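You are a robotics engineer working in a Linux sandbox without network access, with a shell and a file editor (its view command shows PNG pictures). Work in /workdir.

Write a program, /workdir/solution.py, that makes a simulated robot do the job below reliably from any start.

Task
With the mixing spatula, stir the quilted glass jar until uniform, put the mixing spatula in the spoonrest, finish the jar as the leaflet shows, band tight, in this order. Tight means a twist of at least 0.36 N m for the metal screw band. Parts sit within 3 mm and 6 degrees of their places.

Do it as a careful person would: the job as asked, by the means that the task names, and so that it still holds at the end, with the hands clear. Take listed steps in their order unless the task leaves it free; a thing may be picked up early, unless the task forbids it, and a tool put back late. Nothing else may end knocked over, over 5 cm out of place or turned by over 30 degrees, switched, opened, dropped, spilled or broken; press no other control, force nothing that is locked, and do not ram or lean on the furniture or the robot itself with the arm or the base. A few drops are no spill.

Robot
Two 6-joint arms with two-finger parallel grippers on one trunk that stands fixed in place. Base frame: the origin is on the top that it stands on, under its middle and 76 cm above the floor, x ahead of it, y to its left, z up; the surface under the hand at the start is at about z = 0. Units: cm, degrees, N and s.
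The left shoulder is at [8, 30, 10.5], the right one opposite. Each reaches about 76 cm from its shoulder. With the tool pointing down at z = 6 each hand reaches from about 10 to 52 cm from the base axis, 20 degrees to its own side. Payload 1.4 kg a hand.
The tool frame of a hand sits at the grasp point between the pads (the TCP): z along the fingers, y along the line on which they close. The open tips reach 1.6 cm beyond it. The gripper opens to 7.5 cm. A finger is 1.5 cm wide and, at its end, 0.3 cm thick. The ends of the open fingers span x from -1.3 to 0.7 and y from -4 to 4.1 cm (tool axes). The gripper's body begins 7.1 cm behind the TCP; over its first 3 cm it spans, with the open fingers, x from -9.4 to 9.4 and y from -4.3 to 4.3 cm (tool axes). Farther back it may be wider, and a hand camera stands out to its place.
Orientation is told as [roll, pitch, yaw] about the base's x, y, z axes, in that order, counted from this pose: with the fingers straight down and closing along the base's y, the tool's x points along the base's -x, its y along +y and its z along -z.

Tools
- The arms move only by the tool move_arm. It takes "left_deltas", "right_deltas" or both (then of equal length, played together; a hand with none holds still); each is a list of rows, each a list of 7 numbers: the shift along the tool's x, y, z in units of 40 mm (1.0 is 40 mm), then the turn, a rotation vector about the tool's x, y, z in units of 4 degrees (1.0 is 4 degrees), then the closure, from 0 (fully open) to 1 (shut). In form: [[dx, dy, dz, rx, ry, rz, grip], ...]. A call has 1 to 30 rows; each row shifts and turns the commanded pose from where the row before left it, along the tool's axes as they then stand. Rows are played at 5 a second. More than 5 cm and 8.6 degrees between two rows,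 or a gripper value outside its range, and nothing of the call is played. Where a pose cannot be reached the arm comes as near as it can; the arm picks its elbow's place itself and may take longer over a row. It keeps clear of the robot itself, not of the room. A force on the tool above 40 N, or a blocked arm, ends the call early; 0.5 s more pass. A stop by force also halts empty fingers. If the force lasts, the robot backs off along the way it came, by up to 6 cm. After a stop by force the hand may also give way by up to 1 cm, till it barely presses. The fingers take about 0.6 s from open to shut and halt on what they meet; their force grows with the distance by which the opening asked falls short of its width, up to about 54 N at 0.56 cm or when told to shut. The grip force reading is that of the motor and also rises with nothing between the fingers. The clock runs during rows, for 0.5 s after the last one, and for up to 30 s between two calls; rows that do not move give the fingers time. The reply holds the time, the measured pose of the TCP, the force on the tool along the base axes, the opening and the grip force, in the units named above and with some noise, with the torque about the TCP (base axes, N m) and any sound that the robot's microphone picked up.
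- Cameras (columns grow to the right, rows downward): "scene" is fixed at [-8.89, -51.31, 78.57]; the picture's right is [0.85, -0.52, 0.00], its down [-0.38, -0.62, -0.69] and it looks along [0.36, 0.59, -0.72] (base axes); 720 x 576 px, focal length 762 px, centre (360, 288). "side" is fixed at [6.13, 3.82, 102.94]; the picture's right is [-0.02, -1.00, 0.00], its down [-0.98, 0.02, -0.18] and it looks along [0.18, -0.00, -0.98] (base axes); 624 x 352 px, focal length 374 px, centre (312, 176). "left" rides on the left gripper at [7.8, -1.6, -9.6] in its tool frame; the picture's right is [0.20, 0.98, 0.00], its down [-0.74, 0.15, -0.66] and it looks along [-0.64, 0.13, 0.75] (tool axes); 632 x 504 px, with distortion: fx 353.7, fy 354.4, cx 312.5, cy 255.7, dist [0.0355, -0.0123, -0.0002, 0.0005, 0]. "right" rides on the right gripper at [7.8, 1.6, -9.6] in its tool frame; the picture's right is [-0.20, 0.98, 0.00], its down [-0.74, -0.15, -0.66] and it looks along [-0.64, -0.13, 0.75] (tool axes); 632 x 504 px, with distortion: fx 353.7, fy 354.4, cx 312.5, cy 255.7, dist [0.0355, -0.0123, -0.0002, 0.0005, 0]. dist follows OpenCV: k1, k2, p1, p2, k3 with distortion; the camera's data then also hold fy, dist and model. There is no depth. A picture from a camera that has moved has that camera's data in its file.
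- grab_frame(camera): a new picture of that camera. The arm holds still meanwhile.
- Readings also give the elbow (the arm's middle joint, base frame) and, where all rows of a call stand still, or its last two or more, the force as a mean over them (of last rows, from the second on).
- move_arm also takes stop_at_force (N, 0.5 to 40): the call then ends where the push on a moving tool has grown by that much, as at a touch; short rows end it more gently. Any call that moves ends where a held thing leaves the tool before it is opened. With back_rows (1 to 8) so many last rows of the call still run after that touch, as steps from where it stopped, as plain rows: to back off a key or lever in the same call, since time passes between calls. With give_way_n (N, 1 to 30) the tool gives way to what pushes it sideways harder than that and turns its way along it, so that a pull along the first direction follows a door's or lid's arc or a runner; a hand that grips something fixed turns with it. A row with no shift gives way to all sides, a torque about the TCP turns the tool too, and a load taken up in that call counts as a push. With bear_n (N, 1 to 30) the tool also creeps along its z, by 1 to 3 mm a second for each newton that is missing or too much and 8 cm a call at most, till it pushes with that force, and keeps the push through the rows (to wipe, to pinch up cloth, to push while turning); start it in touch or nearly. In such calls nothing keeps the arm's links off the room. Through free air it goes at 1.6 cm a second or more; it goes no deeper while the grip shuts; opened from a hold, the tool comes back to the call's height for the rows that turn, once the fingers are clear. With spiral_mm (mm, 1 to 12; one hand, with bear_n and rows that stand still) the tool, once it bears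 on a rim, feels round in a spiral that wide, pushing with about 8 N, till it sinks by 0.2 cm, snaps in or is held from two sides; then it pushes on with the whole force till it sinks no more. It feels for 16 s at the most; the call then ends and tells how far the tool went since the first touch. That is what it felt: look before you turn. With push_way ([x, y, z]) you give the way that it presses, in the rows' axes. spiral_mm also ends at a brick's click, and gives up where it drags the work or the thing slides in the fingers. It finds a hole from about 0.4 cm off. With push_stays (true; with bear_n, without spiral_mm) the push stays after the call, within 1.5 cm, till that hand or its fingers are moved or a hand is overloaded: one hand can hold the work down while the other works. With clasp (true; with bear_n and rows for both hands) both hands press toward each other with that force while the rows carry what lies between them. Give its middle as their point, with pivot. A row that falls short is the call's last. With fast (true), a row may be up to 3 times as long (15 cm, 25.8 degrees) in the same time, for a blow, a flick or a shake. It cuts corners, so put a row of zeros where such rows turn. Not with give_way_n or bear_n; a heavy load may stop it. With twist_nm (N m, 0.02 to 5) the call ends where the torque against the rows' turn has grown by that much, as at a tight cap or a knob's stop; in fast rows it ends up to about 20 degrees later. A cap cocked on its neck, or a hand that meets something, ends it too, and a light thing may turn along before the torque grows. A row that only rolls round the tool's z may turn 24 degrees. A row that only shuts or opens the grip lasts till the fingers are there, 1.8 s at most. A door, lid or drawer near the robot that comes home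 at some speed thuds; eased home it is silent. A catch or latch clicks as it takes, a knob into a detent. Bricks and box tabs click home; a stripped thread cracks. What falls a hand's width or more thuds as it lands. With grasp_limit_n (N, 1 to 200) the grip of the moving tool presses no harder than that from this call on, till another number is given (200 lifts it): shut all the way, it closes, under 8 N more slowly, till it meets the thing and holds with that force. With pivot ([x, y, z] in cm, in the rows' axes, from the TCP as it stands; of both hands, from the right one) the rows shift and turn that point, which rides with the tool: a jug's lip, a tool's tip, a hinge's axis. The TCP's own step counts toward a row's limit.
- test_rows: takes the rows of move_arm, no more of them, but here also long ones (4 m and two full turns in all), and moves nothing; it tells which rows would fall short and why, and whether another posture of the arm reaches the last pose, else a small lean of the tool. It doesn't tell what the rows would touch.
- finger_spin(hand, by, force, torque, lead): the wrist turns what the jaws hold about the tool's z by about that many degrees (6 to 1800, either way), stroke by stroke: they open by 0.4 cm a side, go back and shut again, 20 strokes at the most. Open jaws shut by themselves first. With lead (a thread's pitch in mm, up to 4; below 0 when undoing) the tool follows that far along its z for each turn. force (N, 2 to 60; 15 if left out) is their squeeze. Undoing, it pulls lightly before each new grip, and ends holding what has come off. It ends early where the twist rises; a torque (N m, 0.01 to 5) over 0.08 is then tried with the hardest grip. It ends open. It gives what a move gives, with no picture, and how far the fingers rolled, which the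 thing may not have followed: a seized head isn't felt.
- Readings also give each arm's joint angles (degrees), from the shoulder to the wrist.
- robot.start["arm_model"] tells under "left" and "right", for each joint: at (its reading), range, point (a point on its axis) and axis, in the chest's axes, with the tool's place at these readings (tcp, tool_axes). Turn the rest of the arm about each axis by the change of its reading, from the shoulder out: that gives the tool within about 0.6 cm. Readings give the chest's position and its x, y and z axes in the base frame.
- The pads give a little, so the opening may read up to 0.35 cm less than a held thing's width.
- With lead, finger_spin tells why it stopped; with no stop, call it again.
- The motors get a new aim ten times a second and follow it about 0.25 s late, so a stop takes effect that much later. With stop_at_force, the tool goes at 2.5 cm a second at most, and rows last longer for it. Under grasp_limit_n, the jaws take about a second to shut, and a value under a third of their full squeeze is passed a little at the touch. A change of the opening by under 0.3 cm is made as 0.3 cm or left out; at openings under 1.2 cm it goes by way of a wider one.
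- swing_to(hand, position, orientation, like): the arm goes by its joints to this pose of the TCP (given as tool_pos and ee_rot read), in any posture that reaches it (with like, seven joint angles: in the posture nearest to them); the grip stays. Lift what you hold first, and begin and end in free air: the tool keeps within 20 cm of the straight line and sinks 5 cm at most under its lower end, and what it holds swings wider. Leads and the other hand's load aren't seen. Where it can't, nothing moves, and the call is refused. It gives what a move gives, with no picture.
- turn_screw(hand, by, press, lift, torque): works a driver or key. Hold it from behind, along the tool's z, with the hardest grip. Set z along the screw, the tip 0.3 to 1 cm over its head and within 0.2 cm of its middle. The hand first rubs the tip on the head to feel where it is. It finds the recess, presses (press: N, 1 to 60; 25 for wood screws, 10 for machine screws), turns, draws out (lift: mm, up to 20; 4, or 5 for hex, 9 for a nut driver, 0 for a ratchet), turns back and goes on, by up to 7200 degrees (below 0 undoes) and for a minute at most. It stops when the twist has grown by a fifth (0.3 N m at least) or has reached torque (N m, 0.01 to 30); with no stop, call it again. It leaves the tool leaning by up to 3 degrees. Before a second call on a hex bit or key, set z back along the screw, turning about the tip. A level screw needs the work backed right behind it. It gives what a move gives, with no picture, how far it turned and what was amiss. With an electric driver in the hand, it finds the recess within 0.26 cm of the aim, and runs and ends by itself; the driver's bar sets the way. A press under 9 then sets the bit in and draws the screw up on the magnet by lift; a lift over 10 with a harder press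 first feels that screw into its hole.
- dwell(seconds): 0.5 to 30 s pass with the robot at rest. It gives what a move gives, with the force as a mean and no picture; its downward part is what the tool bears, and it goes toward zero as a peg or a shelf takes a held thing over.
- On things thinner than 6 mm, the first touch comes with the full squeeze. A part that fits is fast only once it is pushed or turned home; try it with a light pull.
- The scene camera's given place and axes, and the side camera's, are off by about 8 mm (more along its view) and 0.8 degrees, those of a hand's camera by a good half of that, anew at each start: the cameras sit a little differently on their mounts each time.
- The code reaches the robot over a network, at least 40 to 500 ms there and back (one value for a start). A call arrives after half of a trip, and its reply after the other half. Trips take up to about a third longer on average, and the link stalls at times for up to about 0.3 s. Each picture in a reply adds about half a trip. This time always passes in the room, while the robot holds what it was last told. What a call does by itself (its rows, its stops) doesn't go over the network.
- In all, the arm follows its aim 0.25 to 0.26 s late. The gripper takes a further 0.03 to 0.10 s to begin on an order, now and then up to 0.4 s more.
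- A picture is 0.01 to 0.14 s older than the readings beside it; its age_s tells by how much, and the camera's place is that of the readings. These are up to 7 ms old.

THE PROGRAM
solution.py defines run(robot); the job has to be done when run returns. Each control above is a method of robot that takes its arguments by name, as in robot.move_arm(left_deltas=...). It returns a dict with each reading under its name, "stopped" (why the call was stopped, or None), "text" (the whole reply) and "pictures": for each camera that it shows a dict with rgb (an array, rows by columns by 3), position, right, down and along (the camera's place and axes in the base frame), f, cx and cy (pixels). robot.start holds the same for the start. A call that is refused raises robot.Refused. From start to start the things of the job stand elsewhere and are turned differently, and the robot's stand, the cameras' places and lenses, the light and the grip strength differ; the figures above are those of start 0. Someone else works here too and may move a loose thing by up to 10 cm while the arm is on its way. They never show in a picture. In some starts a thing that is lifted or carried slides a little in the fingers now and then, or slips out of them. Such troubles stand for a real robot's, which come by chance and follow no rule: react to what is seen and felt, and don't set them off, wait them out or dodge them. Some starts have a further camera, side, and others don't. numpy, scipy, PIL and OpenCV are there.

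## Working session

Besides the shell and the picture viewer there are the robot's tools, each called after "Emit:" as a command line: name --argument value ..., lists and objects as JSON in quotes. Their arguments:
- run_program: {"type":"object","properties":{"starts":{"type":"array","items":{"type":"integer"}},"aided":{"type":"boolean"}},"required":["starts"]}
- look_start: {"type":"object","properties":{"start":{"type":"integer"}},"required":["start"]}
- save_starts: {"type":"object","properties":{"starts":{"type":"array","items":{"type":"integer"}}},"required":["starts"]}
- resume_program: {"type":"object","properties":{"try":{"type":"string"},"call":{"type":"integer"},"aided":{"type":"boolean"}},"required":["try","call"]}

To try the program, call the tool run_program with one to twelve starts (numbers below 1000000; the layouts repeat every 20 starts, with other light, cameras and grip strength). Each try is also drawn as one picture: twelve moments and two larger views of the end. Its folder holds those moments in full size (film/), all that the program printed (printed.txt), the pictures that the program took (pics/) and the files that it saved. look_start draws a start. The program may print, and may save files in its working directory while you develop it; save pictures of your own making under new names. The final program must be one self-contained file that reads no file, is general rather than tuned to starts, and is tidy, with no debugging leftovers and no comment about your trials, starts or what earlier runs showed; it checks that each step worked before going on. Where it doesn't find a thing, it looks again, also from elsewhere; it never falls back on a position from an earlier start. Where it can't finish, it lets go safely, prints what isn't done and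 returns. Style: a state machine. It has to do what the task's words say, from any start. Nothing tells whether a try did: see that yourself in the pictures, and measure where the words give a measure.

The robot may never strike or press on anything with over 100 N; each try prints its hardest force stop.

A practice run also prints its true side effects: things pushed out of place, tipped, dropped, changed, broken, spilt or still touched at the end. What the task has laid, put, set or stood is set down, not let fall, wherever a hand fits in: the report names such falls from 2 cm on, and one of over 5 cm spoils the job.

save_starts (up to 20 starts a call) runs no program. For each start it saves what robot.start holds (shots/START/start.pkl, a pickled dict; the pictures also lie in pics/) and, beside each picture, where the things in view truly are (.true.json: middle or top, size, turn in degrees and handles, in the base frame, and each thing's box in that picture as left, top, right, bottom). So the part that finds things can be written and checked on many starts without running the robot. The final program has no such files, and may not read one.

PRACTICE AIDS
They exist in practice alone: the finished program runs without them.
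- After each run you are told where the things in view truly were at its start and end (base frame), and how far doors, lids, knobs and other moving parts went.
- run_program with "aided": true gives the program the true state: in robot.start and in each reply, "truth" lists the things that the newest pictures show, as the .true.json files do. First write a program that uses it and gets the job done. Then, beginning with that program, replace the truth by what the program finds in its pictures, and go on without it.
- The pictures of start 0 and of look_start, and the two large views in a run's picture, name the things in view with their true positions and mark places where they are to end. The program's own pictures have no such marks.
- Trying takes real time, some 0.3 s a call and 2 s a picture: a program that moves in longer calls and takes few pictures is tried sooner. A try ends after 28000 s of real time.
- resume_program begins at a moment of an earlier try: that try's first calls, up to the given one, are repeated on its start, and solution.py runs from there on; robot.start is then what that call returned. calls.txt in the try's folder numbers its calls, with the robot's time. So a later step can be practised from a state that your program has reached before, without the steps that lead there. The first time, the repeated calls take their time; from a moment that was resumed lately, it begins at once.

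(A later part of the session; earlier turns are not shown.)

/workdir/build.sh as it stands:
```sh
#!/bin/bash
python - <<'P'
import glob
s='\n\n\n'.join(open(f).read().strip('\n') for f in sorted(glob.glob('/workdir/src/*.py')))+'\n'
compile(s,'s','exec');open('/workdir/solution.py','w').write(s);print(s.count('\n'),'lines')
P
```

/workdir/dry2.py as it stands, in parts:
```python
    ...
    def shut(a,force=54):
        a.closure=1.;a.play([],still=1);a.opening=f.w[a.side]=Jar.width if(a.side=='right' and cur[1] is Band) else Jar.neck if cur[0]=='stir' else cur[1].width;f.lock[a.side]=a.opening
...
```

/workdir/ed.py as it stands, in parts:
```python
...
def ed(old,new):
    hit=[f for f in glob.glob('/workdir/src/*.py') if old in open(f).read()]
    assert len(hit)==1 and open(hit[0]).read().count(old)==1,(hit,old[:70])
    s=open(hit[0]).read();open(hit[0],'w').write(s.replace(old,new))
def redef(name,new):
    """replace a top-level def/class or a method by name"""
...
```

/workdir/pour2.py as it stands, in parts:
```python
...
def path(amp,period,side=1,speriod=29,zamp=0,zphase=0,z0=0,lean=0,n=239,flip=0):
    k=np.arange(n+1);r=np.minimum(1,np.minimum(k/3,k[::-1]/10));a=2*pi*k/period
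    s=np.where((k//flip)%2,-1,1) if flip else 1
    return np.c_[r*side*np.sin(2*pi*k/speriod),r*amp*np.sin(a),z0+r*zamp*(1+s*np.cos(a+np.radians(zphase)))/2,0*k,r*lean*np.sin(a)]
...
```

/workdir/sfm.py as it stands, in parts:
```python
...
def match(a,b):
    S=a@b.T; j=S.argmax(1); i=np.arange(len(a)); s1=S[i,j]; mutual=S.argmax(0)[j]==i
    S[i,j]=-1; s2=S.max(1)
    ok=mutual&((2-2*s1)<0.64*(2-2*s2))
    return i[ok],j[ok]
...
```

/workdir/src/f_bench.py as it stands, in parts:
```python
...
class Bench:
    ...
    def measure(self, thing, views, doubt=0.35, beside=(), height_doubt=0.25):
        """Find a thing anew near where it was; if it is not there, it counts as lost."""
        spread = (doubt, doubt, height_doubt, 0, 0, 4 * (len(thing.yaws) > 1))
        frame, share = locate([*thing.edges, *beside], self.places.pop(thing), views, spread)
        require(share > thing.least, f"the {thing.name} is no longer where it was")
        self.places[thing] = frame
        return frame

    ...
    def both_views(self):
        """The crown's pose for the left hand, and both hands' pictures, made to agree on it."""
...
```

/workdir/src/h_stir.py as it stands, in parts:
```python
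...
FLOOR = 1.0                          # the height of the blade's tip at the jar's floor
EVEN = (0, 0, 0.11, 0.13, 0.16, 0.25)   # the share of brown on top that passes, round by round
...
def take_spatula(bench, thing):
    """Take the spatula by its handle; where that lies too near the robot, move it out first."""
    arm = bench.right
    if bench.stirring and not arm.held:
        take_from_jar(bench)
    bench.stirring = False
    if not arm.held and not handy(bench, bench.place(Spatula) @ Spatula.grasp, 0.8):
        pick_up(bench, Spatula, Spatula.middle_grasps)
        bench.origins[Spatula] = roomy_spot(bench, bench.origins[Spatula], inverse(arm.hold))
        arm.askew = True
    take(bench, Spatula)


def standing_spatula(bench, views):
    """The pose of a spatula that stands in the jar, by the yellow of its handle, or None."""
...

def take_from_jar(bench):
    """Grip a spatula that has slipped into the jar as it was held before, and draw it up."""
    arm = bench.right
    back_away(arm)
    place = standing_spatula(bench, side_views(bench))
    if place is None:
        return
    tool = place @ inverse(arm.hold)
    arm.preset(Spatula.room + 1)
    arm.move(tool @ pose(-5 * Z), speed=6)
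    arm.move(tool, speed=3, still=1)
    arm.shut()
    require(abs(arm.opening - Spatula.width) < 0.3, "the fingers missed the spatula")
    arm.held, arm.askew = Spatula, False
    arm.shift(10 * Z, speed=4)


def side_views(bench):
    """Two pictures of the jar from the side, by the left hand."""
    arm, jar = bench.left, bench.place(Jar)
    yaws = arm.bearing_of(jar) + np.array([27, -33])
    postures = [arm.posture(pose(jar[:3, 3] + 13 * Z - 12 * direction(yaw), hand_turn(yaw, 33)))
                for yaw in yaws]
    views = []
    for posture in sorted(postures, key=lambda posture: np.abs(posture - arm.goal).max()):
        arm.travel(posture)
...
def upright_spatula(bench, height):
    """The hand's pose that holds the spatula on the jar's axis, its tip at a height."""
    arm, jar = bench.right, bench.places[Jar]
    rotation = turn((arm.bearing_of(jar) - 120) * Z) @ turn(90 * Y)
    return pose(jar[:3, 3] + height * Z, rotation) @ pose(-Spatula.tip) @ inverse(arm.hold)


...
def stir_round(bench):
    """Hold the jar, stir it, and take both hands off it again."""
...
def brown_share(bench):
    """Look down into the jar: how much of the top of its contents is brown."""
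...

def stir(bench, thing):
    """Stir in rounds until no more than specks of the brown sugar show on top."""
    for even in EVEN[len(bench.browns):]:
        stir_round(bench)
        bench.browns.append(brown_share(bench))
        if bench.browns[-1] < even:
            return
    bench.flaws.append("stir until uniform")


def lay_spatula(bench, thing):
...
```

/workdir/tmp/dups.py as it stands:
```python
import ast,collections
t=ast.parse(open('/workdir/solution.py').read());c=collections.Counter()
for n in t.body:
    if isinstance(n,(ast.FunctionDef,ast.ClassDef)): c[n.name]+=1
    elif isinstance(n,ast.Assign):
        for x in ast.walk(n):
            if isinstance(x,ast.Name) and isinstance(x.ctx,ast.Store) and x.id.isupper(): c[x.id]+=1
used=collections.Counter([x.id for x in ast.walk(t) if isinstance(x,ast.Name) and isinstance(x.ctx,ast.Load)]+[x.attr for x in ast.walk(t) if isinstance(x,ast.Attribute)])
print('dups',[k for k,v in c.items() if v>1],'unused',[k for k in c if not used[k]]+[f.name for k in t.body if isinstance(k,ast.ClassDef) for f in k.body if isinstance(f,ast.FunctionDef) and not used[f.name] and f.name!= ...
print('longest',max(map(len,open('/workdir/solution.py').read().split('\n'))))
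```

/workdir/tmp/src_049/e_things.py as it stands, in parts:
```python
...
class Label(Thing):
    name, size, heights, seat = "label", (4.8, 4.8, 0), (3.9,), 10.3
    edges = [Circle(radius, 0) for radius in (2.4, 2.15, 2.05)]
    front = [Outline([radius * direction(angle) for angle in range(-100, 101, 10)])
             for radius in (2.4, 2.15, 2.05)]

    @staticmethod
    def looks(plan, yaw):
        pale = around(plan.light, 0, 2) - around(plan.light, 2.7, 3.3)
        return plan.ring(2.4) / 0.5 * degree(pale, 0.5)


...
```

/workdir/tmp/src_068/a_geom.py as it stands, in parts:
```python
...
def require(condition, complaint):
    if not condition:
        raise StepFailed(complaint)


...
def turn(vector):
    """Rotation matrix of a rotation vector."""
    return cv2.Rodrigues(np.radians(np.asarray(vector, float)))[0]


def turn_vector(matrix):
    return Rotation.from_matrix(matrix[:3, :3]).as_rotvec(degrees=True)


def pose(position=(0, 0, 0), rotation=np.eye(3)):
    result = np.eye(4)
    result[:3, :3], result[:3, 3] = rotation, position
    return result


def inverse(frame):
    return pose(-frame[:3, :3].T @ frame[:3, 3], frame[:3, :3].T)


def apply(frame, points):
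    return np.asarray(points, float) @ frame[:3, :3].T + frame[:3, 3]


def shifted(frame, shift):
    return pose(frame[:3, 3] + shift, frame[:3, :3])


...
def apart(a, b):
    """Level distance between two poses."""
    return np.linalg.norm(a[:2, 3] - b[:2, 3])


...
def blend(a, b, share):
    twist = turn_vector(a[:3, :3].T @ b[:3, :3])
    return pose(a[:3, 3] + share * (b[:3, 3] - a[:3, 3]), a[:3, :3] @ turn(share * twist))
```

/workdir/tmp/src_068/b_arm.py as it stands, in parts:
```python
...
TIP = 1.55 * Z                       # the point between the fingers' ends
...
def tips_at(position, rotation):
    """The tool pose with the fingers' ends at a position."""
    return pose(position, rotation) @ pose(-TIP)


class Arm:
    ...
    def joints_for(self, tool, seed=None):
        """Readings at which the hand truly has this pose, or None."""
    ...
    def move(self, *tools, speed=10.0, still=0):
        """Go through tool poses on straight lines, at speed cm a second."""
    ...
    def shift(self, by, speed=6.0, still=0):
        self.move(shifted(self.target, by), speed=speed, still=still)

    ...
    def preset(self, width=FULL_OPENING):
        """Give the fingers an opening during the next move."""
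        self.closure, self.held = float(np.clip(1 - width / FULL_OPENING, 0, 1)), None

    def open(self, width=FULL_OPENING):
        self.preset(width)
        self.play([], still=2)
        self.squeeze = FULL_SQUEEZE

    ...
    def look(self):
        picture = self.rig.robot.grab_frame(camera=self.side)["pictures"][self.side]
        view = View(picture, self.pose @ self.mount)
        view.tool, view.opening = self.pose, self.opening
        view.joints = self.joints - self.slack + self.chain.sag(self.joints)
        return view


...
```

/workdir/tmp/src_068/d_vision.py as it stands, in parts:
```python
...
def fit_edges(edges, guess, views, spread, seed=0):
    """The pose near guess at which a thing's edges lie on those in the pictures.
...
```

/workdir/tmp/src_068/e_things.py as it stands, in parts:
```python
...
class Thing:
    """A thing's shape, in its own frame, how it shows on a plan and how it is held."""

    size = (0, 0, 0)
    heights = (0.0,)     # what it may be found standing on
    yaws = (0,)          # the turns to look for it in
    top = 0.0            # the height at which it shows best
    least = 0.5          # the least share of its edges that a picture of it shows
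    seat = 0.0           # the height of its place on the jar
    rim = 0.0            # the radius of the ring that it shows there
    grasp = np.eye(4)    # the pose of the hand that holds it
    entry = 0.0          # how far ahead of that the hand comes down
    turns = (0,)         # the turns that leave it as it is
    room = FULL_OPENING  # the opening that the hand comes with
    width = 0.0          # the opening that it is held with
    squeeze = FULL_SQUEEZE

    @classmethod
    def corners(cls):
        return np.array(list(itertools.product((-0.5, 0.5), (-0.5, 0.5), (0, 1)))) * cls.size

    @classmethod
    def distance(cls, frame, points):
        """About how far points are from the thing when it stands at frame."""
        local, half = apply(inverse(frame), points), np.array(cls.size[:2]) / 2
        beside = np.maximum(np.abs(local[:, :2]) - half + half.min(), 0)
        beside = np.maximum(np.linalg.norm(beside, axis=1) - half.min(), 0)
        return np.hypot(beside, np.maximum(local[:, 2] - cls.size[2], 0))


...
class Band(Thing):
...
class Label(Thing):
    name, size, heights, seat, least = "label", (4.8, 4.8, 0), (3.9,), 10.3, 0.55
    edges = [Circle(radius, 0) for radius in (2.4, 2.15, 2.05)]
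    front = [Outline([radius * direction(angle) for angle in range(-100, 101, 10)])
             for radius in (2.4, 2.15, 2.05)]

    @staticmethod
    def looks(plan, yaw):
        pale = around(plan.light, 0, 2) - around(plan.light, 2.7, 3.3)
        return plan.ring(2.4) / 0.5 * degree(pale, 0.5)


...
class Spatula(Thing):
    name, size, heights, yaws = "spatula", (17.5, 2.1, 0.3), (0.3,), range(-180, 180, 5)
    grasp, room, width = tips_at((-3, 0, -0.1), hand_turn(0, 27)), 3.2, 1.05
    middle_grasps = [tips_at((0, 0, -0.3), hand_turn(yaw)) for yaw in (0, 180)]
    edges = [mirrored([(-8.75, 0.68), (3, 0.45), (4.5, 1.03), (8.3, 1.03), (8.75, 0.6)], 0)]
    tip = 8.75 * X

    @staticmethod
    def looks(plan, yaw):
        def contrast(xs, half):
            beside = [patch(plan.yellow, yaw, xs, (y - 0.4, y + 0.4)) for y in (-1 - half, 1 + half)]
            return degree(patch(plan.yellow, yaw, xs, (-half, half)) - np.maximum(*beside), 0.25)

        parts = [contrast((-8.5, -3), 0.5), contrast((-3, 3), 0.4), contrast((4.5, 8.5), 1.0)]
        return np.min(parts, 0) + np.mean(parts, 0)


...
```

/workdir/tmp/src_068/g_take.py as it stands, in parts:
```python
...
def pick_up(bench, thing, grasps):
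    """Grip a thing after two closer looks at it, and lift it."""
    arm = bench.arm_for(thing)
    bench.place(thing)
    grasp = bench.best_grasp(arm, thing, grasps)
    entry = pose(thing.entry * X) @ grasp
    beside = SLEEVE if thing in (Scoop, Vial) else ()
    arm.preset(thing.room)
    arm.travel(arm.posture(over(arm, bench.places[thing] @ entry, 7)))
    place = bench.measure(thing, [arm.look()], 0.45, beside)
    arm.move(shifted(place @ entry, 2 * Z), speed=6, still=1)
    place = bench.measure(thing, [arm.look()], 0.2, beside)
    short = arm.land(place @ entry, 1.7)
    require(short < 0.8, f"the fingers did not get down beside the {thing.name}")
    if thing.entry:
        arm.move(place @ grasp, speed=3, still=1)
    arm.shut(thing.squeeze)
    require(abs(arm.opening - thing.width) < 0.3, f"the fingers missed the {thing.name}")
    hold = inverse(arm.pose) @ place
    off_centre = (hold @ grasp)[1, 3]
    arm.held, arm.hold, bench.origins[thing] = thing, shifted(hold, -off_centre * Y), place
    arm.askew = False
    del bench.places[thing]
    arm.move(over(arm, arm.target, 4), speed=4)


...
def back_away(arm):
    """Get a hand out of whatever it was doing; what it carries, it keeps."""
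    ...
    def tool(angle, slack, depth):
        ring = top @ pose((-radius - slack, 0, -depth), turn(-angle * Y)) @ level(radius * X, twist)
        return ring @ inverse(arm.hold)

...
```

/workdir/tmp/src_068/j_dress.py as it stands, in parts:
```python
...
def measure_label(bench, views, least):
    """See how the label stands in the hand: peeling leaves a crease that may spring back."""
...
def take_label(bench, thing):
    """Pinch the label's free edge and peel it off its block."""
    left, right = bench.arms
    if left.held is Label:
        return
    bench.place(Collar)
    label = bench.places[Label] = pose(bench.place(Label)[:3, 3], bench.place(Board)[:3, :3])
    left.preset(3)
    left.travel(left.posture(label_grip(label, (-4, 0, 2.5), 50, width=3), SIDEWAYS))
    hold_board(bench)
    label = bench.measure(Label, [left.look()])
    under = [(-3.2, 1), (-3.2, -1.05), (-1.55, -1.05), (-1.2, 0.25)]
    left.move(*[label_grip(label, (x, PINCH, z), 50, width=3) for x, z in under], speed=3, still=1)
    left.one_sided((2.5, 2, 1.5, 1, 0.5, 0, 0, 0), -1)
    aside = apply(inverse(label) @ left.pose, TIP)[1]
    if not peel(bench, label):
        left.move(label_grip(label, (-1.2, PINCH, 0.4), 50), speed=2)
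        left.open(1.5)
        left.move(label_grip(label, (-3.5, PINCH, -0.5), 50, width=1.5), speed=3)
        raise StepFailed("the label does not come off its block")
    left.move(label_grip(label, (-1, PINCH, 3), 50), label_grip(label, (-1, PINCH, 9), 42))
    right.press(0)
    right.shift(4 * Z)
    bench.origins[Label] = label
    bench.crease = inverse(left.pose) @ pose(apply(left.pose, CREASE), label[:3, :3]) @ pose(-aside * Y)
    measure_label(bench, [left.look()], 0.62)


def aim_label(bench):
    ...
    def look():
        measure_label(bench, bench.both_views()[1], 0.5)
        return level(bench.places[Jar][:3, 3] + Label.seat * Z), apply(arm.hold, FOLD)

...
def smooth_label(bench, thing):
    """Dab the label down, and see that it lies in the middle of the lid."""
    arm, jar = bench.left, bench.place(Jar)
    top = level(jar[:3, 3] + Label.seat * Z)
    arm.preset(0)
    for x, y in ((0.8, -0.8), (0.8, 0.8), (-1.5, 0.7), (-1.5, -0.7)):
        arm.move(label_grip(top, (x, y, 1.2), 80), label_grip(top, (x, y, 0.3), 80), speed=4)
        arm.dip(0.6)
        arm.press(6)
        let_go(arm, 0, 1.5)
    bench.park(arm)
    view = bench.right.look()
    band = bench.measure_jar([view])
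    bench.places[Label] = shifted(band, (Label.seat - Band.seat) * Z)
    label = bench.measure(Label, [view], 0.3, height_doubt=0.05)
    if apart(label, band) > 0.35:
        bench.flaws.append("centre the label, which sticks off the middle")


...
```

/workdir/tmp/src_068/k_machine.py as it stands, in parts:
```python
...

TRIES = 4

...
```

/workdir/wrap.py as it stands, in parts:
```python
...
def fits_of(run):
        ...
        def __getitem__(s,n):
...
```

```bash
cd /workdir && cat > tmp/lands.py <<'E'
import sys,glob,pickle,re,collections;sys.path.insert(0,'/workdir')
import numpy as np
rows=collections.defaultdict(list)
for f in sorted(glob.glob('/workdir/runs/06[024-9]_*/log.txt')+glob.glob('/workdir/runs/05[6-9]_*/log.txt')):
    run=f.split('/')[-2].replace('_start','_')
    for l in open(f):
        m=re.match(r'== (.*) call',l)
        if m: st=m[1]
        m=re.match(r"\s+land \d+ \[(.*?)\]",l)
        if m: rows[st].append((np.array(m[1].split(),float)[2],run))
for k,v in rows.items():
    v.sort();print(k,len(v),'med %.2f'%v[len(v)//2][0],' '.join('%.2f(%s)'%x for x in v[-7:]))
c=collections.Counter()
for f in sorted(glob.glob('/workdir/runs/06[024-9]_*/log.txt')+glob.glob('/workdir/runs/059_*/log.txt')):
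    for l in open(f):
        if l.startswith('!!'): c[re.sub(r'\[.*|\d+ ','',l.strip())]+=1
for k,n in c.most_common(): print(n,k[:140])
E
python tmp/lands.py
```

```text
take the spatula 186 med 0.33 0.68(059_34) 0.74(064_13) 0.74(069_4) 0.75(069_26) 0.75(069_4) 0.79(064_10) 0.83(064_10)
lay the spatula in the spoonrest 85 med 0.16 0.74(059_28) 0.76(056_16) 0.76(057_16) 0.80(056_14) 0.81(057_19) 0.85(057_22) 1.09(059_37)
take the lid 70 med -0.05 0.02(060_43) 0.04(069_16) 0.07(058_16) 0.08(056_18) 0.09(060_33) 0.12(062_63) 0.56(069_9)
lay the lid on 69 med 0.12 0.42(056_5) 0.42(057_20) 0.49(058_21) 0.53(058_14) 0.56(058_20) 0.63(056_14) 0.67(056_12)
centre the lid 170 med 0.01 0.98(058_19) 0.99(058_22) 1.16(057_24) 1.20(057_24) 1.23(057_24) 1.34(057_24) 1.46(057_16)
take the band 69 med -0.03 0.06(060_33) 0.06(060_50) 0.07(058_16) 0.09(056_14) 0.12(059_33) 0.17(056_16) 0.19(059_36)
start the band 1 med 0.50 0.50(056_15)
take the collar 32 med 0.03 0.11(060_34) 0.12(059_32) 0.12(060_40) 0.13(069_75) 0.14(059_36) 0.15(060_15) 0.17(060_42)
take the scoop 32 med 0.02 0.10(059_32) 0.10(069_26) 0.12(057_23) 0.15(059_31) 0.17(060_33) 0.20(059_38) 0.21(060_27)
take the vial 32 med 0.00 0.07(069_81) 0.10(057_19) 0.11(059_36) 0.12(059_38) 0.12(060_40) 0.12(069_75) 0.19(060_50)
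23 !! take the spatula the right hand cannot reach 
12 !! take the spatula the spatula is no longer where it was
8 !! smooth the label the label is no longer where it was
6 !! stir the spatula does not lie in the hand as it should
6 !! take the spatula the right hand cannot get at the spatula
6 !! stir dropped on purpose
5 !! lay the spatula in the spoonrest the spatula does not lie in the hand as it should
5 !! take the spatula the fingers missed the spatula
4 !! take the vial the vial is no longer where it was
4 !! stir the spatula slipped out of the hand
3 !! take the label the label is nowhere to be seen
2 !! centre the lid the lid has slid aside
1 !! tighten the band the left arm stopped: out of reach
1 !! stick the label on the label is not in the hand
1 !! take the label the label is no longer where it was
1 !! take the scoop the scoop is no longer where it was
1 !! stand the vial in its ear the collar is no longer where it was
1 !! take the vial the vial is nowhere to be seen
1 !! smooth the label the label is off the middle
1 !! lay the spatula in the spoonrest the spatula is not inside the spoonrest
1 !! take the lid the fingers missed the lid
```

```bash
cd /workdir && grep -H "slipped out\|does not lie" runs/0[56]*/log.txt runs/06[13]*/printed.txt | sed 's/runs.//; s/.log.txt//; s/.printed.txt//' | cut -c1-120; echo; for f in runs/063_*/printed.txt; do echo $f $(cat $f | tr '\n' '|' | cut -c1-200); done
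```

```text
055_start9:!! stir 75 the spatula slipped out of the hand
056_start5:!! stir 94 the spatula slipped out of the hand
057_start26:!! take the spatula 74 the spatula slipped out of the hand
059_start27:!! stir 111 the spatula does not lie in the hand as it should
059_start34:!! stir 117 the spatula does not lie in the hand as it should
060_start57:!! stir 125 the spatula slipped out of the hand
064_start10:!! lay the spatula in the spoonrest 107 the spatula does not lie in the hand as it should
064_start10:!! lay the spatula in the spoonrest 166 the spatula does not lie in the hand as it should
064_start13:!! stir 172 the spatula does not lie in the hand as it should
064_start13:!! lay the spatula in the spoonrest 182 the spatula does not lie in the hand as it should
064_start13:!! stir 244 the spatula does not lie in the hand as it should
064_start13:!! lay the spatula in the spoonrest 254 the spatula does not lie in the hand as it should
064_start16:!! lay the spatula in the spoonrest 110 the spatula does not lie in the hand as it should
064_start16:!! stir 136 the spatula slipped out of the hand
065_start16:!! stir 141 the spatula slipped out of the hand
065_start9:!! stir 75 the spatula slipped out of the hand
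069_start4:!! stir 111 the spatula does not lie in the hand as it should
069_start4:!! stir 173 the spatula does not lie in the hand as it should
063_start75:  the spatula does not lie in the hand as it should
063_start81:  the collar slipped out of the hand

runs/063_start72/printed.txt The jar is finished.|
runs/063_start73/printed.txt the spatula is no longer where it was|The jar is finished.|
runs/063_start74/printed.txt The jar is finished.|
runs/063_start75/printed.txt the spatula is no longer where it was| the spatula does not lie in the hand as it should|The jar is finished.|
runs/063_start76/printed.txt The jar is finished.|
runs/063_start77/printed.txt the spatula is no longer where it was|The jar is finished.|
runs/063_start78/printed.txt The jar is finished.|
runs/063_start79/printed.txt The jar is finished.|
runs/063_start80/printed.txt The jar is finished.|
runs/063_start81/printed.txt the collar slipped out of the hand|The jar is finished.|
runs/063_start82/printed.txt the collar is no longer where it was|The jar is finished.|
runs/063_start83/printed.txt The jar is finished.|
```

```bash
cd /workdir && cat ed.py && cat > tmp/lab3.py <<'E'
import sys;sys.path.insert(0,'/workdir')
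from wrap import *
for s in (5,9,14,16,26,57,75,81):
    f,V=fits_of(f'069_start{s}');out=[]
    for k,x in enumerate(f):
        if x['name']=='label' and len(x['views'])==1 and V[x['views'][0]].side=='right':
            g=x['guess'];v=V[x['views'][0]];F,q=fit_edges(Label.edges[:1],g,[v],(.2,.2,.05,0,0,0))
            F2,q2=fit_edges(Label.edges[:1],shifted(g,(.6,0,0)),[v],(.2,.2,.05,0,0,0))
            F3,q3=fit_edges(Label.edges[:1],shifted(g,(0,-.6,0)),[v],(.2,.2,.05,0,0,0))
            out.append('%s q%.2f | %.2f q%.2f %.2f q%.2f'%((F-g)[:2,3].round(2),q,apart(F,F2),q2,apart(F,F3),q3))
    print(s,*out,sep='\n   ')
    # empty hand: the label's hold applied to the look before the peel
    L=[x for x in f if x['by']=='<listcomp>' or x['by'].endswith('_label')]
    L=[x for x in L if len(x['views'])==1];v1=V[L[0]['views'][0]]
    others=[n for n in V if dict.__getitem__(V,n).side=='left'][-14::3]
    qs=[]
    for n in others:
        v=V[n];qs.append(max(fit_edges(Label.front,v.tool@inverse(v1.tool)@x['guess'],[v],(0.25,0.2,0.2,4,7,0))[1] for x in L[:7:2]))
    print('   held %.2f'%max(x['q'] for x in L[:7]),'absent',np.round(qs,2))
E
python tmp/lab3.py
```

```text
import glob
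def ed(old,new):
    hit=[f for f in glob.glob('/workdir/src/*.py') if old in open(f).read()]
    assert len(hit)==1 and open(hit[0]).read().count(old)==1,(hit,old[:70])
    s=open(hit[0]).read();open(hit[0],'w').write(s.replace(old,new))
def redef(name,new):
    """replace a top-level def/class or a method by name"""
    import re
    for f in glob.glob('/workdir/src/*.py'):
        L=open(f).read().split('\n')
        for i,l in enumerate(L):
            m=re.match(r'( *)(def|class) %s\b'%name,l)
            if m:
                j=i+1
                while j<len(L) and (not L[j].strip() or len(L[j])-len(L[j].lstrip())>len(m[1])): j+=1
                if new:
                    while not L[j-1].strip(): j-=1
                open(f,'w').write('\n'.join(L[:i]+(new.strip('\n').split('\n') if new else [])+L[j:]));return
    raise KeyError(name)
5
   [0.05 0.09] q0.93 | 0.02 q0.93 0.05 q0.94
   held 0.76 absent [0.58 0.39 0.74 0.88 0.82]
9
   [0.03 0.08] q0.63 | 0.03 q0.64 0.06 q0.65
   [0.01 0.09] q0.67 | 0.04 q0.67 0.08 q0.69
   [0.02 0.12] q0.68 | 0.04 q0.69 0.08 q0.70
   [0.01 0.06] q0.65 | 0.05 q0.66 0.09 q0.68
   held 0.88 absent [0.49 0.65 0.46 0.88 0.82]
14
   [0.03 0.07] q0.83 | 0.02 q0.83 0.06 q0.84
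   held 0.85 absent [0.67 0.59 0.73 0.69 0.8 ]
16
   [0.01 0.06] q0.76 | 0.02 q0.76 0.06 q0.78
   held 0.84 absent [0.51 0.37 0.69 0.61 0.87]
26
   [0.02 0.13] q0.78 | 0.02 q0.78 0.06 q0.80
   held 0.87 absent [0.38 0.58 0.71 0.93 0.73]
57
   [-0.01  0.05] q0.62 | 0.04 q0.64 0.06 q0.65
   [-0.01  0.06] q0.65 | 0.03 q0.66 0.08 q0.67
   [-0.    0.03] q0.65 | 0.04 q0.66 0.08 q0.67
   [-0.01  0.04] q0.64 | 0.04 q0.65 0.08 q0.66
   held 0.81 absent [0.42 0.43 0.34 0.61 0.81]
75
   [-0.01  0.1 ] q0.89 | 0.38 q0.76 0.05 q0.90
   held 0.81 absent [0.36 0.6  0.73 0.93 0.78]
81
   [0.09 0.16] q0.79 | 0.02 q0.79 0.06 q0.81
   held 0.87 absent [0.39 0.65 0.77 0.96 0.85]
```

```bash
cd /workdir && cp -r src tmp/src_069 && cat > tmp/e70.py <<'E'
import sys;sys.path.insert(0,'/workdir')
from ed import *
ed('''    bench.places[Label] = shifted(band, (Label.seat - Band.seat) * Z)
    label = bench.measure(Label, [view], 0.3, height_doubt=0.05)
    if apart(label, band) > 0.35:
        bench.flaws.append("centre the label, which sticks off the middle")
''','''    seat = shifted(band, (Label.seat - Band.seat) * Z)
    label, share = fit_edges(Label.edges[:1], seat, [view], (0.2, 0.2, 0.05, 0, 0, 0))
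    if share < Label.least or apart(label, seat) > 0.35:
        bench.flaws.append("stick the label in the middle of the lid")
''')
ed('''    name, size, heights, seat, least = "label", (4.8, 4.8, 0), (3.9,), 10.3, 0.55''','''    name, size, heights, seat = "label", (4.8, 4.8, 0), (3.9,), 10.3''')
ed('measure_label(bench, [left.look()], 0.62)','measure_label(bench, [left.look()], 0.55)')
ed('measure_label(bench, bench.both_views()[1], 0.5)','measure_label(bench, bench.both_views()[1], 0.45)')
ed('''    tip = 8.75 * X
''','''    tip, least, shortfall = 8.75 * X, 0.38, 0.9
''')
ed('''    entry = 0.0          # how far ahead of that the hand comes down
''','''    entry = 0.0          # how far ahead of that the hand comes down
    shortfall = 0.4      # and how much too high it may end
''')
ed('require(short < 0.8, f"the fingers did not get down beside','require(short < thing.shortfall, f"the fingers did not get down beside')
ed('TRIES = 4','TRIES = 6')
redef('stir','''
def stir(bench, thing):
    """Stir in rounds until no more than specks of the brown sugar show on top."""
    while not any(brown < even for brown, even in zip(bench.browns, EVEN)):
        if len(bench.browns) == len(EVEN):
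            bench.flaws.append("stir until uniform")
            return
        stir_round(bench)
        bench.browns.append(brown_share(bench))
''')
redef('take_from_jar','''
def take_from_jar(bench):
    """Grip a spatula that has slipped into the jar, as nearly as may be as before, and draw it up."""
    def reachable(tool):
        joints = [arm.joints_for(tool @ pose(-back * Z), arm.goal) for back in (0, 4)]
        return min(map(arm.chain.margin, joints)) > 4

    arm = bench.right
    back_away(arm)
    place = standing_spatula(bench, side_views(bench))
    if place is None:
        return
    aligned = place @ inverse(arm.hold)
    upright = tips_at(apply(aligned, TIP), upright_spatula(bench, FLOOR)[:3, :3])
    tool = next(filter(reachable, (blend(aligned, upright, share / 4) for share in range(4))), upright)
    arm.preset(Spatula.room + 1)
    arm.move(tool @ pose(-4 * Z), speed=6)
    arm.move(tool, speed=3, still=1)
    arm.shut()
    require(abs(arm.opening - Spatula.width) < 0.3, "the fingers missed the spatula")
    pitch = turn_vector(inverse(tool) @ aligned)[1]
    arm.held, arm.askew = Spatula, False
    arm.hold = pose(TIP, turn(pitch * Y)) @ pose(-TIP) @ arm.hold
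    arm.shift(10 * Z, speed=4)
''')
E
python tmp/e70.py && ./build.sh && python tmp/dups.py; grep -n "standing_spatula\|!!\|~.*spatula" runs/069_start[123]/log.txt | cut -c1-260 | head -40
```

```text
1981 lines
dups [] unused ['run']
longest 108
runs/069_start1/log.txt:22:      ~ 88 spatula [31.5  4.5 10.5] y137 t96
runs/069_start1/log.txt:23:      ~ 90 spatula [31.7  4.3 10.4] y137 t97
runs/069_start1/log.txt:25:!! stir 90 dropped on purpose
runs/069_start1/log.txt:26:      ~ 93 spatula [32.   4.2 10.3] y141 t99
runs/069_start1/log.txt:27:      ~ 96 spatula [32.3  4.2 10.3] y148 t100
runs/069_start1/log.txt:29:      ~ 99 spatula [32.5  4.4 10.2] y155 t100
runs/069_start1/log.txt:30:      ~ 101 spatula [32.8  4.4 10.2] y159 t101
runs/069_start1/log.txt:32:   standing_spatula 102 ((array([31.08,  4.91,  9.11]), array([-0.32,  0.15, -0.93])), {'name': 'mixing spatula', 'centre': [32.8, 4.4, 10.2], 'size': [17.5, 2.1, 0.5], 'yaw': 159.0, 'tilt': 101, 'foot_top_z': [1.5, 18.9]})
runs/069_start1/log.txt:33:!! take the spatula 102 the right hand cannot reach [35.3 -1.5 14.7]
runs/069_start1/log.txt:35:      ~ 109 spatula [33.3  4.4 10. ] y163 t103
runs/069_start1/log.txt:37:   standing_spatula 112 ((array([31.62,  5.  ,  9.03]), array([-0.37,  0.09, -0.92])), {'name': 'mixing spatula', 'centre': [33.4, 4.6, 10.0], 'size': [17.5, 2.1, 0.5], 'yaw': 166.0, 'tilt': 102, 'foot_top_z': [1.4, 18.6]})
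runs/069_start1/log.txt:38:!! take the spatula 112 the right hand cannot reach [35.6 -1.3 15.8]
runs/069_start1/log.txt:39:      ~ 114 spatula [33.4  4.6 10. ] y168 t102
runs/069_start1/log.txt:41:      ~ 121 spatula [33.4  4.9 10. ] y172 t101
runs/069_start1/log.txt:43:   standing_spatula 122 ((array([32.03,  4.91,  9.11]), array([-0.36,  0.05, -0.93])), {'name': 'mixing spatula', 'centre': [33.4, 4.9, 10.0], 'size': [17.5, 2.1, 0.5], 'yaw': 172.0, 'tilt': 101, 'foot_top_z': [1.4, 18.5]})
runs/069_start1/log.txt:44:!! take the spatula 122 the right hand cannot reach [36.3 -1.1 15.1]
runs/069_start1/log.txt:46:      ~ 131 spatula [33.4  5.1  9.9] y176 t99
runs/069_start1/log.txt:48:   standing_spatula 132 ((array([31.72,  5.37,  9.11]), array([-0.36,  0.02, -0.93])), {'name': 'mixing spatula', 'centre': [33.4, 5.1, 9.9], 'size': [17.5, 2.1, 0.5], 'yaw': 176.0, 'tilt': 99, 'foot_top_z': [1.4, 18.5]})
runs/069_start1/log.txt:49:!! take the spatula 132 the right hand cannot reach [36.4 -0.5 14.2]
runs/069_start1/log.txt:52:   standing_spatula 142 ((array([31.92,  5.36,  8.95]), array([-0.4 ,  0.05, -0.92])), {'name': 'mixing spatula', 'centre': [33.4, 5.1, 9.9], 'size': [17.5, 2.1, 0.5], 'yaw': 177.0, 'tilt': 99, 'foot_top_z': [1.4, 18.5]})
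runs/069_start1/log.txt:53:!! take the spatula 142 the right hand cannot reach [36.3 -0.8 14.8]
runs/069_start1/log.txt:56:   standing_spatula 152 ((array([31.93,  5.36,  9.03]), array([-0.38,  0.02, -0.92])), {'name': 'mixing spatula', 'centre': [33.4, 5.1, 9.9], 'size': [17.5, 2.1, 0.5], 'yaw': 177.0, 'tilt': 99, 'foot_top_z': [1.4, 18.5]})
runs/069_start1/log.txt:57:!! take the spatula 152 the right hand cannot reach [36.3 -0.7 15. ]
runs/069_start1/log.txt:60:   standing_spatula 162 ((array([31.98,  5.41,  8.95]), array([-0.4 ,  0.05, -0.92])), {'name': 'mixing spatula', 'centre': [33.4, 5.1, 9.9], 'size': [17.5, 2.1, 0.5], 'yaw': 177.0, 'tilt': 99, 'foot_top_z': [1.3, 18.4]})
runs/069_start1/log.txt:61:!! take the spatula 162 the right hand cannot reach [36.4 -0.8 14.8]
runs/069_start2/log.txt:22:      ~ 88 spatula [30.3  6.3 11.9] y121 t94
runs/069_start2/log.txt:23:      ~ 89 spatula [30.7  4.5 11.5] y108 t107
runs/069_start2/log.txt:24:      ~ 90 spatula [31.6  3.6 11.1] y117 t115
runs/069_start2/log.txt:26:!! stir 90 dropped on purpose
runs/069_start2/log.txt:27:      ~ 96 spatula [32.3  2.6 10.3] y117 t126
runs/069_start2/log.txt:30:   standing_spatula 103 ((array([31.18,  3.02,  8.6 ]), array([-0.23,  0.4 , -0.89])), {'name': 'mixing spatula', 'centre': [32.3, 2.6, 10.3], 'size': [17.5, 2.1, 0.5], 'yaw': 118.0, 'tilt': 126, 'foot_top_z': [3.0, 17.5]})
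runs/069_start2/log.txt:31:!! take the spatula 103 the right hand cannot reach [34.9 -3.7 15.7]
runs/069_start2/log.txt:34:   standing_spatula 113 ((array([31.17,  3.04,  8.6 ]), array([-0.23,  0.4 , -0.89])), {'name': 'mixing spatula', 'centre': [32.3, 2.6, 10.3], 'size': [17.5, 2.1, 0.5], 'yaw': 118.0, 'tilt': 126, 'foot_top_z': [3.0, 17.5]})
runs/069_start2/log.txt:35:!! take the spatula 113 the right hand cannot reach [34.9 -3.7 15.7]
runs/069_start2/log.txt:38:   standing_spatula 123 ((array([31.21,  3.28,  8.6 ]), array([-0.23,  0.4 , -0.89])), {'name': 'mixing spatula', 'centre': [32.3, 2.6, 10.2], 'size': [17.5, 2.1, 0.5], 'yaw': 118.0, 'tilt': 126, 'foot_top_z': [3.0, 17.5]})
runs/069_start2/log.txt:39:!! take the spatula 123 the right hand cannot reach [34.9 -3.6 15.7]
runs/069_start2/log.txt:42:   standing_spatula 133 ((array([31.17,  3.1 ,  8.6 ]), array([-0.23,  0.4 , -0.89])), {'name': 'mixing spatula', 'centre': [32.3, 2.6, 10.2], 'size': [17.5, 2.1, 0.5], 'yaw': 118.0, 'tilt': 126, 'foot_top_z': [2.9, 17.5]})
runs/069_start2/log.txt:43:!! take the spatula 133 the right hand cannot reach [34.9 -3.7 15.7]
runs/069_start2/log.txt:46:   standing_spatula 143 ((array([31.54,  3.47,  8.49]), array([-0.24,  0.42, -0.87])), {'name': 'mixing spatula', 'centre': [32.3, 2.6, 10.2], 'size': [17.5, 2.1, 0.5], 'yaw': 118.0, 'tilt': 126, 'foot_top_z': [2.9, 17.5]})
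runs/069_start2/log.txt:47:!! take the spatula 143 the right hand cannot reach [35.  -3.4 16.6]
```

```bash
cd /workdir && cat meas.py dev.py | head -120; cat tmp/d.py; cat dry2.py
```

```text
from dev import *
def closeups():
    rig=load('006_start8/cal')['rig'];out=[]
    for d in pickle.load(open('/workdir/runs/004_start8/data.pkl','rb'))['data']:
        arm=getattr(rig,d['side']);arm.note(d['r']);v=View(d['pic'],arm.pose@arm.mount);v.tool=arm.pose;v.opening=arm.opening;out.append(v)
    return out
def plane(v,o,a,b,ra,rb,ppc,grid=1):
    A,B=np.meshgrid(np.arange(ra[0],ra[1],1/ppc),np.arange(rb[1],rb[0],-1/ppc))
    uv=v.project(np.array(o)+A[...,None]*a+B[...,None]*b).astype(np.float32)
    im=cv2.remap(v.rgb,uv[...,0],uv[...,1],cv2.INTER_CUBIC)
    if grid:
      for x in np.arange(np.ceil(ra[0]),ra[1],grid):
        for y in np.arange(np.ceil(rb[0]),rb[1],grid): cv2.circle(im,(int(round((x-ra[0])*ppc)),int(round((rb[1]-y)*ppc))),1,(255,0,0),-1)
        cv2.putText(im,'%g'%x,(int((x-ra[0])*ppc)-5,im.shape[0]-4),0,.35,(255,255,0),1)
      for y in np.arange(np.ceil(rb[0]),rb[1],grid): cv2.putText(im,'%g'%y,(2,int((rb[1]-y)*ppc)+4),0,.35,(255,255,0),1)
    return im
def upright(v,xy,r,rb,ppc):
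    o=np.r_[xy,0];a=unit(np.cross(o-v.camera[:3,3],Z));return plane(v,o,a,Z,(-r,r),rb,ppc)
def row(ims,path='tmp/a.png'):
    def h(ims):
        H=max(i.shape[0] for i in ims);return np.hstack([np.pad(i,((0,H-i.shape[0]+4),(0,4),(0,0))) for i in ims])
    rows=[h(r) for r in (ims if isinstance(ims[0],list) else [ims])];W=max(r.shape[1] for r in rows)
    cv2.imwrite('/workdir/'+path,np.vstack([np.pad(r,((0,0),(0,W-r.shape[1]),(0,0))) for r in rows])[:,:,::-1])
def overlay(v,edges,frame,size=420,pad=25):
    eye=apply(inverse(frame),v.camera[:3,3]);P=v.project(apply(frame,np.vstack([e.seen_from(eye)[0] for e in edges])))
    Q=np.clip(P,0,(632,504));c=(Q.min(0)+Q.max(0))/2;h=(Q.max(0)-Q.min(0)).max()/2+pad;s=size/2/h
    im=cv2.warpAffine(v.rgb,np.array([[s,0,size/2-s*c[0]],[0,s,size/2-s*c[1]]]),(size,size),flags=cv2.INTER_CUBIC)
    ok=sample(clear_mask(v),P[None],cv2.INTER_NEAREST)[0]
    for p,o in zip((P-c)*s+size/2,ok):
        if abs(p).max()<5000: cv2.circle(im,tuple((p*16).astype(int)),12,(255,0,0) if o else (0,80,255),-1,cv2.LINE_AA,4)
    return im
def rzmap(items,rr,zz,ppc=80,arc=(0,180)):
    Rg,Zg=np.meshgrid(np.arange(*rr,1/ppc),np.arange(zz[1],zz[0],-1/ppc));tot=0;n=1e-6
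    for v,F in items:
        im=cv2.GaussianBlur(np.log(v.rgb+np.float32(25)),(0,0),.7);g=np.sqrt(((cv2.Sobel(im,5,1,0)/8)**2+(cv2.Sobel(im,5,0,1)/8)**2).mean(2));g=g/(g+.06);m=np.float32(clear_mask(v))
        h=heading(apply(inverse(F),v.camera[:3,3]))
        for a in np.arange(-175,180,10):
            if not arc[0]<=abs(a)<=arc[1]: continue
            uv=v.project(apply(F,Rg[...,None]*direction(a+h)+Zg[...,None]*Z));w=sample(m,uv).min();tot=tot+w*sample(g,uv,cv2.INTER_CUBIC);n+=w
    im=tot/n;im=cv2.applyColorMap(np.uint8(255*(im-im.min())/np.ptp(im)),cv2.COLORMAP_TURBO)[:,:,::-1].copy()
    for r in np.arange(np.ceil(rr[0]*2)/2,rr[1],.5):
        for z in np.arange(np.ceil(zz[0]*2)/2,zz[1],.5):
            p=(int((r-rr[0])*ppc),int((zz[1]-z)*ppc));cv2.circle(im,p,1,(255,255,255),-1)
            if r%1==0 and z%1==0: cv2.putText(im,'%g,%g'%(r,z),p,0,.35,(255,255,255),1)
    return im
def radial(items,z,rr,arc,y=0):
    r=np.arange(*rr,.02);tot=0;n=1e-6
    for v,F in items:
        im=cv2.GaussianBlur(np.log(v.rgb+np.float32(25)),(0,0),.6);m=np.float32(clear_mask(v));e=apply(inverse(F),v.camera[:3,3])-Y*y
        a=np.arange(-177.5,180,5);a=np.radians(a[(abs(a)>=arc[0])&(abs(a)<=arc[1])]+heading(e))
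        uv=v.project(apply(F,np.stack([np.outer(np.cos(a),r),np.outer(np.sin(a),r)+y,np.full((len(a),len(r)),z)],-1)))
        g=np.linalg.norm(np.gradient(sample(im,uv,cv2.INTER_CUBIC),axis=1),axis=2)/1.73/np.linalg.norm(np.gradient(uv,axis=1),axis=2);g=g/(g+.04);w=sample(m,uv).min(1);tot=tot+w@g;n+=w.sum()
    p=tot/n;k=[i for i in range(1,len(r)-1) if p[i]>p[i-1] and p[i]>=p[i+1]];k=sorted(sorted(k,key=lambda i:-p[i])[:5])
    return ' '.join('%.2f(%d)'%(r[i],100*p[i]) for i in k)
"""dev harness: loads src/*.py into module 'core'"""
import sys,types,glob,pickle,os,time,traceback
sys.path.insert(0,'/workdir')
core=types.ModuleType('core');sys.modules['core']=core
for f in sorted(glob.glob('/workdir/src/*.py')): exec(compile(open(f).read(),f,'exec'),core.__dict__)
from core import *
from mont import montage
np.set_printoptions(precision=2,suppress=True,linewidth=220)
_log=None
def log(*a):
    global _log
    if _log is None: _log=open('log.txt','a')
    print(*[round(float(x),2) if isinstance(x,(float,np.floating)) else x for x in a],file=_log,flush=True)
core.log=log
STD=('stopped','text','t','truth','pictures','chest position','chest axes','taken')
class Proxy:
    def __init__(s,robot,n=0): s.r=robot;s.n=n;s.start=robot.start;s.Refused=robot.Refused;s.truth={};s.take(robot.start);s.t=0;s.hook=None
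    def take(s,rep):
        for t in rep.get('truth') or []: s.truth[t['name']]=t
    def __getattr__(s,name):
        if name.startswith('__'): raise AttributeError(name)
        def f(**kw):
            s.n+=1
            try: rep=getattr(s.r,name)(**kw)
            except s.Refused as e: log('#',s.n,name,'REFUSED',e);raise
            s.take(rep);s.t=rep.get('t',s.t);s.last=rep
            ex={k:v for k,v in rep.items() if k not in STD and not k.startswith(('left_','right_')) and 'joints allow' not in k and 'stops so far' not in k and name!='test_rows'}
            if ex or rep['stopped']: log('#',s.n,name,rep['stopped'] or '',ex)
            if s.hook: s.hook(name,kw,rep)
            return rep
        return f
    def T(s,key):
        if not any(key in k for k in s.truth): return dict(yaw=None)
        t=[v for k,v in s.truth.items() if key in k][0];return t
    def say(s,*keys): return ' | '.join(f"{k} {s.T(k).get('centre')} y{s.T(k)['yaw']} t{s.T(k).get('tilt')}" for k in keys)
def save(name,rig,**extra):
    r=rig.robot;rig.robot=None
    pickle.dump(dict(rig=rig,n=r.n,truth=r.truth,**extra),open(name+'.pkl','wb'));rig.robot=r
    log('saved',name,'call',r.n);print('saved',name,'call',r.n)
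def load(path,robot=None):
    d=pickle.load(open(f'/workdir/runs/{path}.pkl','rb'))
    for a in (d['rig'].left,d['rig'].right):
        if not hasattr(a,'aim'): a.aim=None
        if not hasattr(a,'push'): a.push=0.;a.push_point=TIP;a.held=None;a.hold=np.eye(4)
    if type(robot).__name__=='Fake': robot.adopt(d['rig'])
    if robot is not None:
        p=Proxy(robot,d['n']);p.truth={**d['truth'],**p.truth};d['rig'].robot=p
    return d
def fixed(robot,cam='scene'):
    p=robot.grab_frame(camera=cam)['pictures'][cam];return View(p,stated_camera(p))
SURVEY={'left':[(0,-10,95,75,90,-30),(-5,-30,110,75,90,-90),(25,-25,110,80,115,-95),(40,0,110,80,135,-80),(40,-5,95,80,115,-100),(80,-25,125,75,140,-95),(35,-20,105,82,90,0),(-5,-10,115,75,45,50),(0,-25,120,80,45,80),(5,-20,100,75,65,60),(10,10,85,80,65,90),(25,-15,120,30,70,100),(45,-5,90,80,75,85),(40,-15,95,75,95,95)],
'right':[(0,-10,95,75,90,-30),(-5,-30,110,75,90,-90),(50,-10,115,55,125,-100),(55,10,75,80,105,-100),(75,-5,105,75,135,-95),(60,-15,105,80,120,-75),(35,-20,105,82,90,0),(40,0,90,80,65,80),(15,15,90,80,40,65),(20,0,110,70,45,90),(-5,-15,115,70,40,85),(10,-20,125,35,40,75),(25,-25,120,65,50,85),(5,-30,110,80,60,70)]}
PARK=(0,-20,105,70,90,0)
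def view_pose(arm,point,toward,dist,roll,pixel=(0,-0.3)):
    """tool pose: camera at point - toward*dist, point at normalised pixel"""
    ray=arm.mount[:3,:3]@unit([*pixel,1]);R0=hand_turn(roll,0);a=R0@ray;b=unit(toward)
    R=turn(unit(np.cross(a,b))*np.degrees(np.arccos(a@b)))@R0
    return pose(np.array(point)-b*dist-R@arm.mount[:3,3],R)
import sys;sys.path.insert(0,'/workdir')
import dry2
dry2.BEND=float(sys.argv[2]);dry2.dry(int(sys.argv[1]))
"""oracle dry run: python dry2.py layout [thing dx dy]..."""
import sys
from dev import *
from truth import truth
from hands import hand,cKDTree
src=open('/workdir/dry.py').read();exec(src[src.index('class Fake'):src.index('os.makedirs')])
KEY={'jar':'quilted','lid':'flat metal','band':'screw band','label':'scrub label','collar':'collar','scoop':'scoop','vial':'vial','spatula':'spatula','spoonrest':'spoonrest','board':'board'}
ST=dict(STATES);BEND=-2
def dry(s,moves={},check=True,only=None,verbose=False):
    T=truth(s);f=Fake();b=Bench(f);cur=[None,None];worst={};where={}
    def true(th):
        t=[v for k,v in T.items() if KEY[th.name] in k][0];c=np.array(t.get('centre',t.get('top')));m=moves.get(th.name,(0,0,0))
        return level(np.r_[c[:2]+m[:2],th.heights[0]],(t['yaw']+(0 if th in(Spatula,Spoonrest) else 90)+m[2])*(len(th.yaws)>1))
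    other=[(26,34.5,2.1,10.5),(33.5,41.5,1.7,8.2),(48.5,43.5,4.5,8),(-1,0,2.6,30),(0,0,5,6),(35.5,-2.7,2.2,1.8),(51.5,-23,4.5,5)]
    def survey(s):
        s.park(*s.arms)
        for th in THINGS: s.places[th]=true(th)
        s.clutter=np.array([np.r_[x,y,0]+r*direction(a) for x,y,r,h in other for a in range(0,360,45)])
    Bench.survey=survey;core.fit_edges=lambda e,g,v,sp,*a,**k:(g,.9-(sp[4]==7)*abs(np.degrees(np.arcsin((inverse(v[0].tool)@g)[2,0]))-BEND)/900);core.EVEN=(0,2)
    def shut(a,force=54):
        a.closure=1.;a.play([],still=1);a.opening=f.w[a.side]=Jar.width if(a.side=='right' and cur[1] is Band) else Jar.neck if cur[0]=='stir' else cur[1].width;f.lock[a.side]=a.opening
    Arm.press=lambda a,*x:None;Arm.shut=shut;f.lock={};f.rows=0;ma=f.move_arm;rp=f.rep;f.tq=0
    def rep():
        for k in list(f.lock):
            if f.w[k]>f.lock[k]: del f.lock[k]
            else: f.w[k]=f.lock[k]
        r=rp()
        if len(f.lock)==2 and cur[1] is Band: f.tq+=1
        r['left_wrist_torque']=[0,0,1.2*(f.tq>32)];return r
    f.rep=rep;H={}
    def note(k,d):
        if d<worst.get((cur[0],k),9):
            worst[cur[0],k]=d;fr=sys._getframe()
            while '/src/' not in fr.f_code.co_filename or 'b_arm' in fr.f_code.co_filename: fr=fr.f_back
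            where[cur[0],k]='@%s:%d'%(fr.f_code.co_name,fr.f_lineno)+(' %s %s %s %s'%(b.left.true_pose(f.q['left'])[:3,3].round(),f.q['left'].round(),b.right.true_pose(f.q['right'])[:3,3].round(),f.q['right'].round()) if verbose else '')
    def move_arm(**kw):
        for k in('left','right'):
            for row in kw.get(k+'_deltas',[]):
                f.rep=lambda:None;ma(**{k+'_deltas':[row]});f.t-=.9;f.rep=rep
                note('joint',f.c[k].margin(f.q[k])/2)
                if not check: continue
                W={}
                for a in b.arms:
                    w=round(max(f.w[a.side],f.lock.get(a.side,0)))
                    if(a.side,w)not in H: H[a.side,w]=hand(a,w)[::5]
                    W[a.side]=apply(a.true_pose(f.q[a.side]),H[a.side,w])
                a=getattr(b,k);P=W[k]
                if a.held is Spatula: P=np.vstack([P,apply(a.true_pose(f.q[k])@a.hold,np.linspace(-Spatula.tip,Spatula.tip,18))])
                if np.linalg.norm(W['left'].mean(0)-W['right'].mean(0))<35: note('hands',cKDTree(W['left' if k=='right' else 'right']).query(P,distance_upper_bound=3)[0].min()-.5)
                for x,y,r,h in other: note('o%d'%y,np.hypot(np.maximum(np.hypot(P[:,0]-x,P[:,1]-y)-r,0),np.maximum(P[:,2]-h,0)).min())
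                for th,F in b.places.items():
                    if th is not cur[1] and th is not a.held and th not in(Board,Spoonrest) and(F[2,3]<8 or th in(Scoop,Vial)): note(th.name,th.distance(F,P).min())
                m=(P[:,1]>-12)&(P[:,1]<27)&(P[:,2]<27)
                if m.any(): note('leaf',((48.8+.58*P[m,2]-P[m,0])*.865).min())
        f.t+=.9;f.rows+=1;return rep()
    f.move_arm=move_arm
    def ws(n,g):
        def h(b,th):
            cur[:]=n,th
            if only and not any(o in n for o in only+('survey',)): return
            try: return g(b,th)
            except StepFailed as e: print('!!',n,e);raise KeyboardInterrupt
        return h
    for k,v in ST.items(): STATES[k]=(ws(k,v[0]),)+v[1:]
    try: work(b,ORDER[0]);cur[0]='end';b.park(*b.arms)
    except KeyboardInterrupt: pass
    print(s,moves,'t',round(f.t),'calls',f.rows,('\n' if verbose else '; ').join('%s/%s %.1f%s'%(k[0].replace(' the ',' ')[:14],k[1],v,where[k]) for k,v in worst.items() if v<1 and not(k[1]=='jar' and not k[0].startswith('take'))),flush=True)
if __name__=='__main__':
    for s in sys.argv[1:]: dry(int(s))
```

```bash
cd /workdir && (python tmp/d.py 1 20 & python tmp/d.py 9 20 & wait) 2>&1 | cut -c1-500; ./build.sh; cp solution.py tmp/sol_070.py; cp -r src tmp/src_070
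```

```text
1 {} t 700 calls 264 stir/hands -0.4@fold:146; tighten band/joint 0.8@tighten_band:136; tighten band/spatula 0.6@hold_jar:98; tighten band/hands -0.0@twist_band:112; take label/collar 0.0@hold_board:32; stick label on/joint 0.5@stick_label:110; take collar/vial 0.5@pick_up:22
9 {} t 704 calls 264 stir/hands -0.4@fold:146; tighten band/joint 0.8@tighten_band:136; tighten band/spatula 0.6@hold_jar:98; tighten band/hands -0.0@twist_band:112; take label/collar 0.0@hold_board:32; stick label on/joint 0.5@stick_label:110; take collar/vial 0.6@pick_up:22
1981 lines
```

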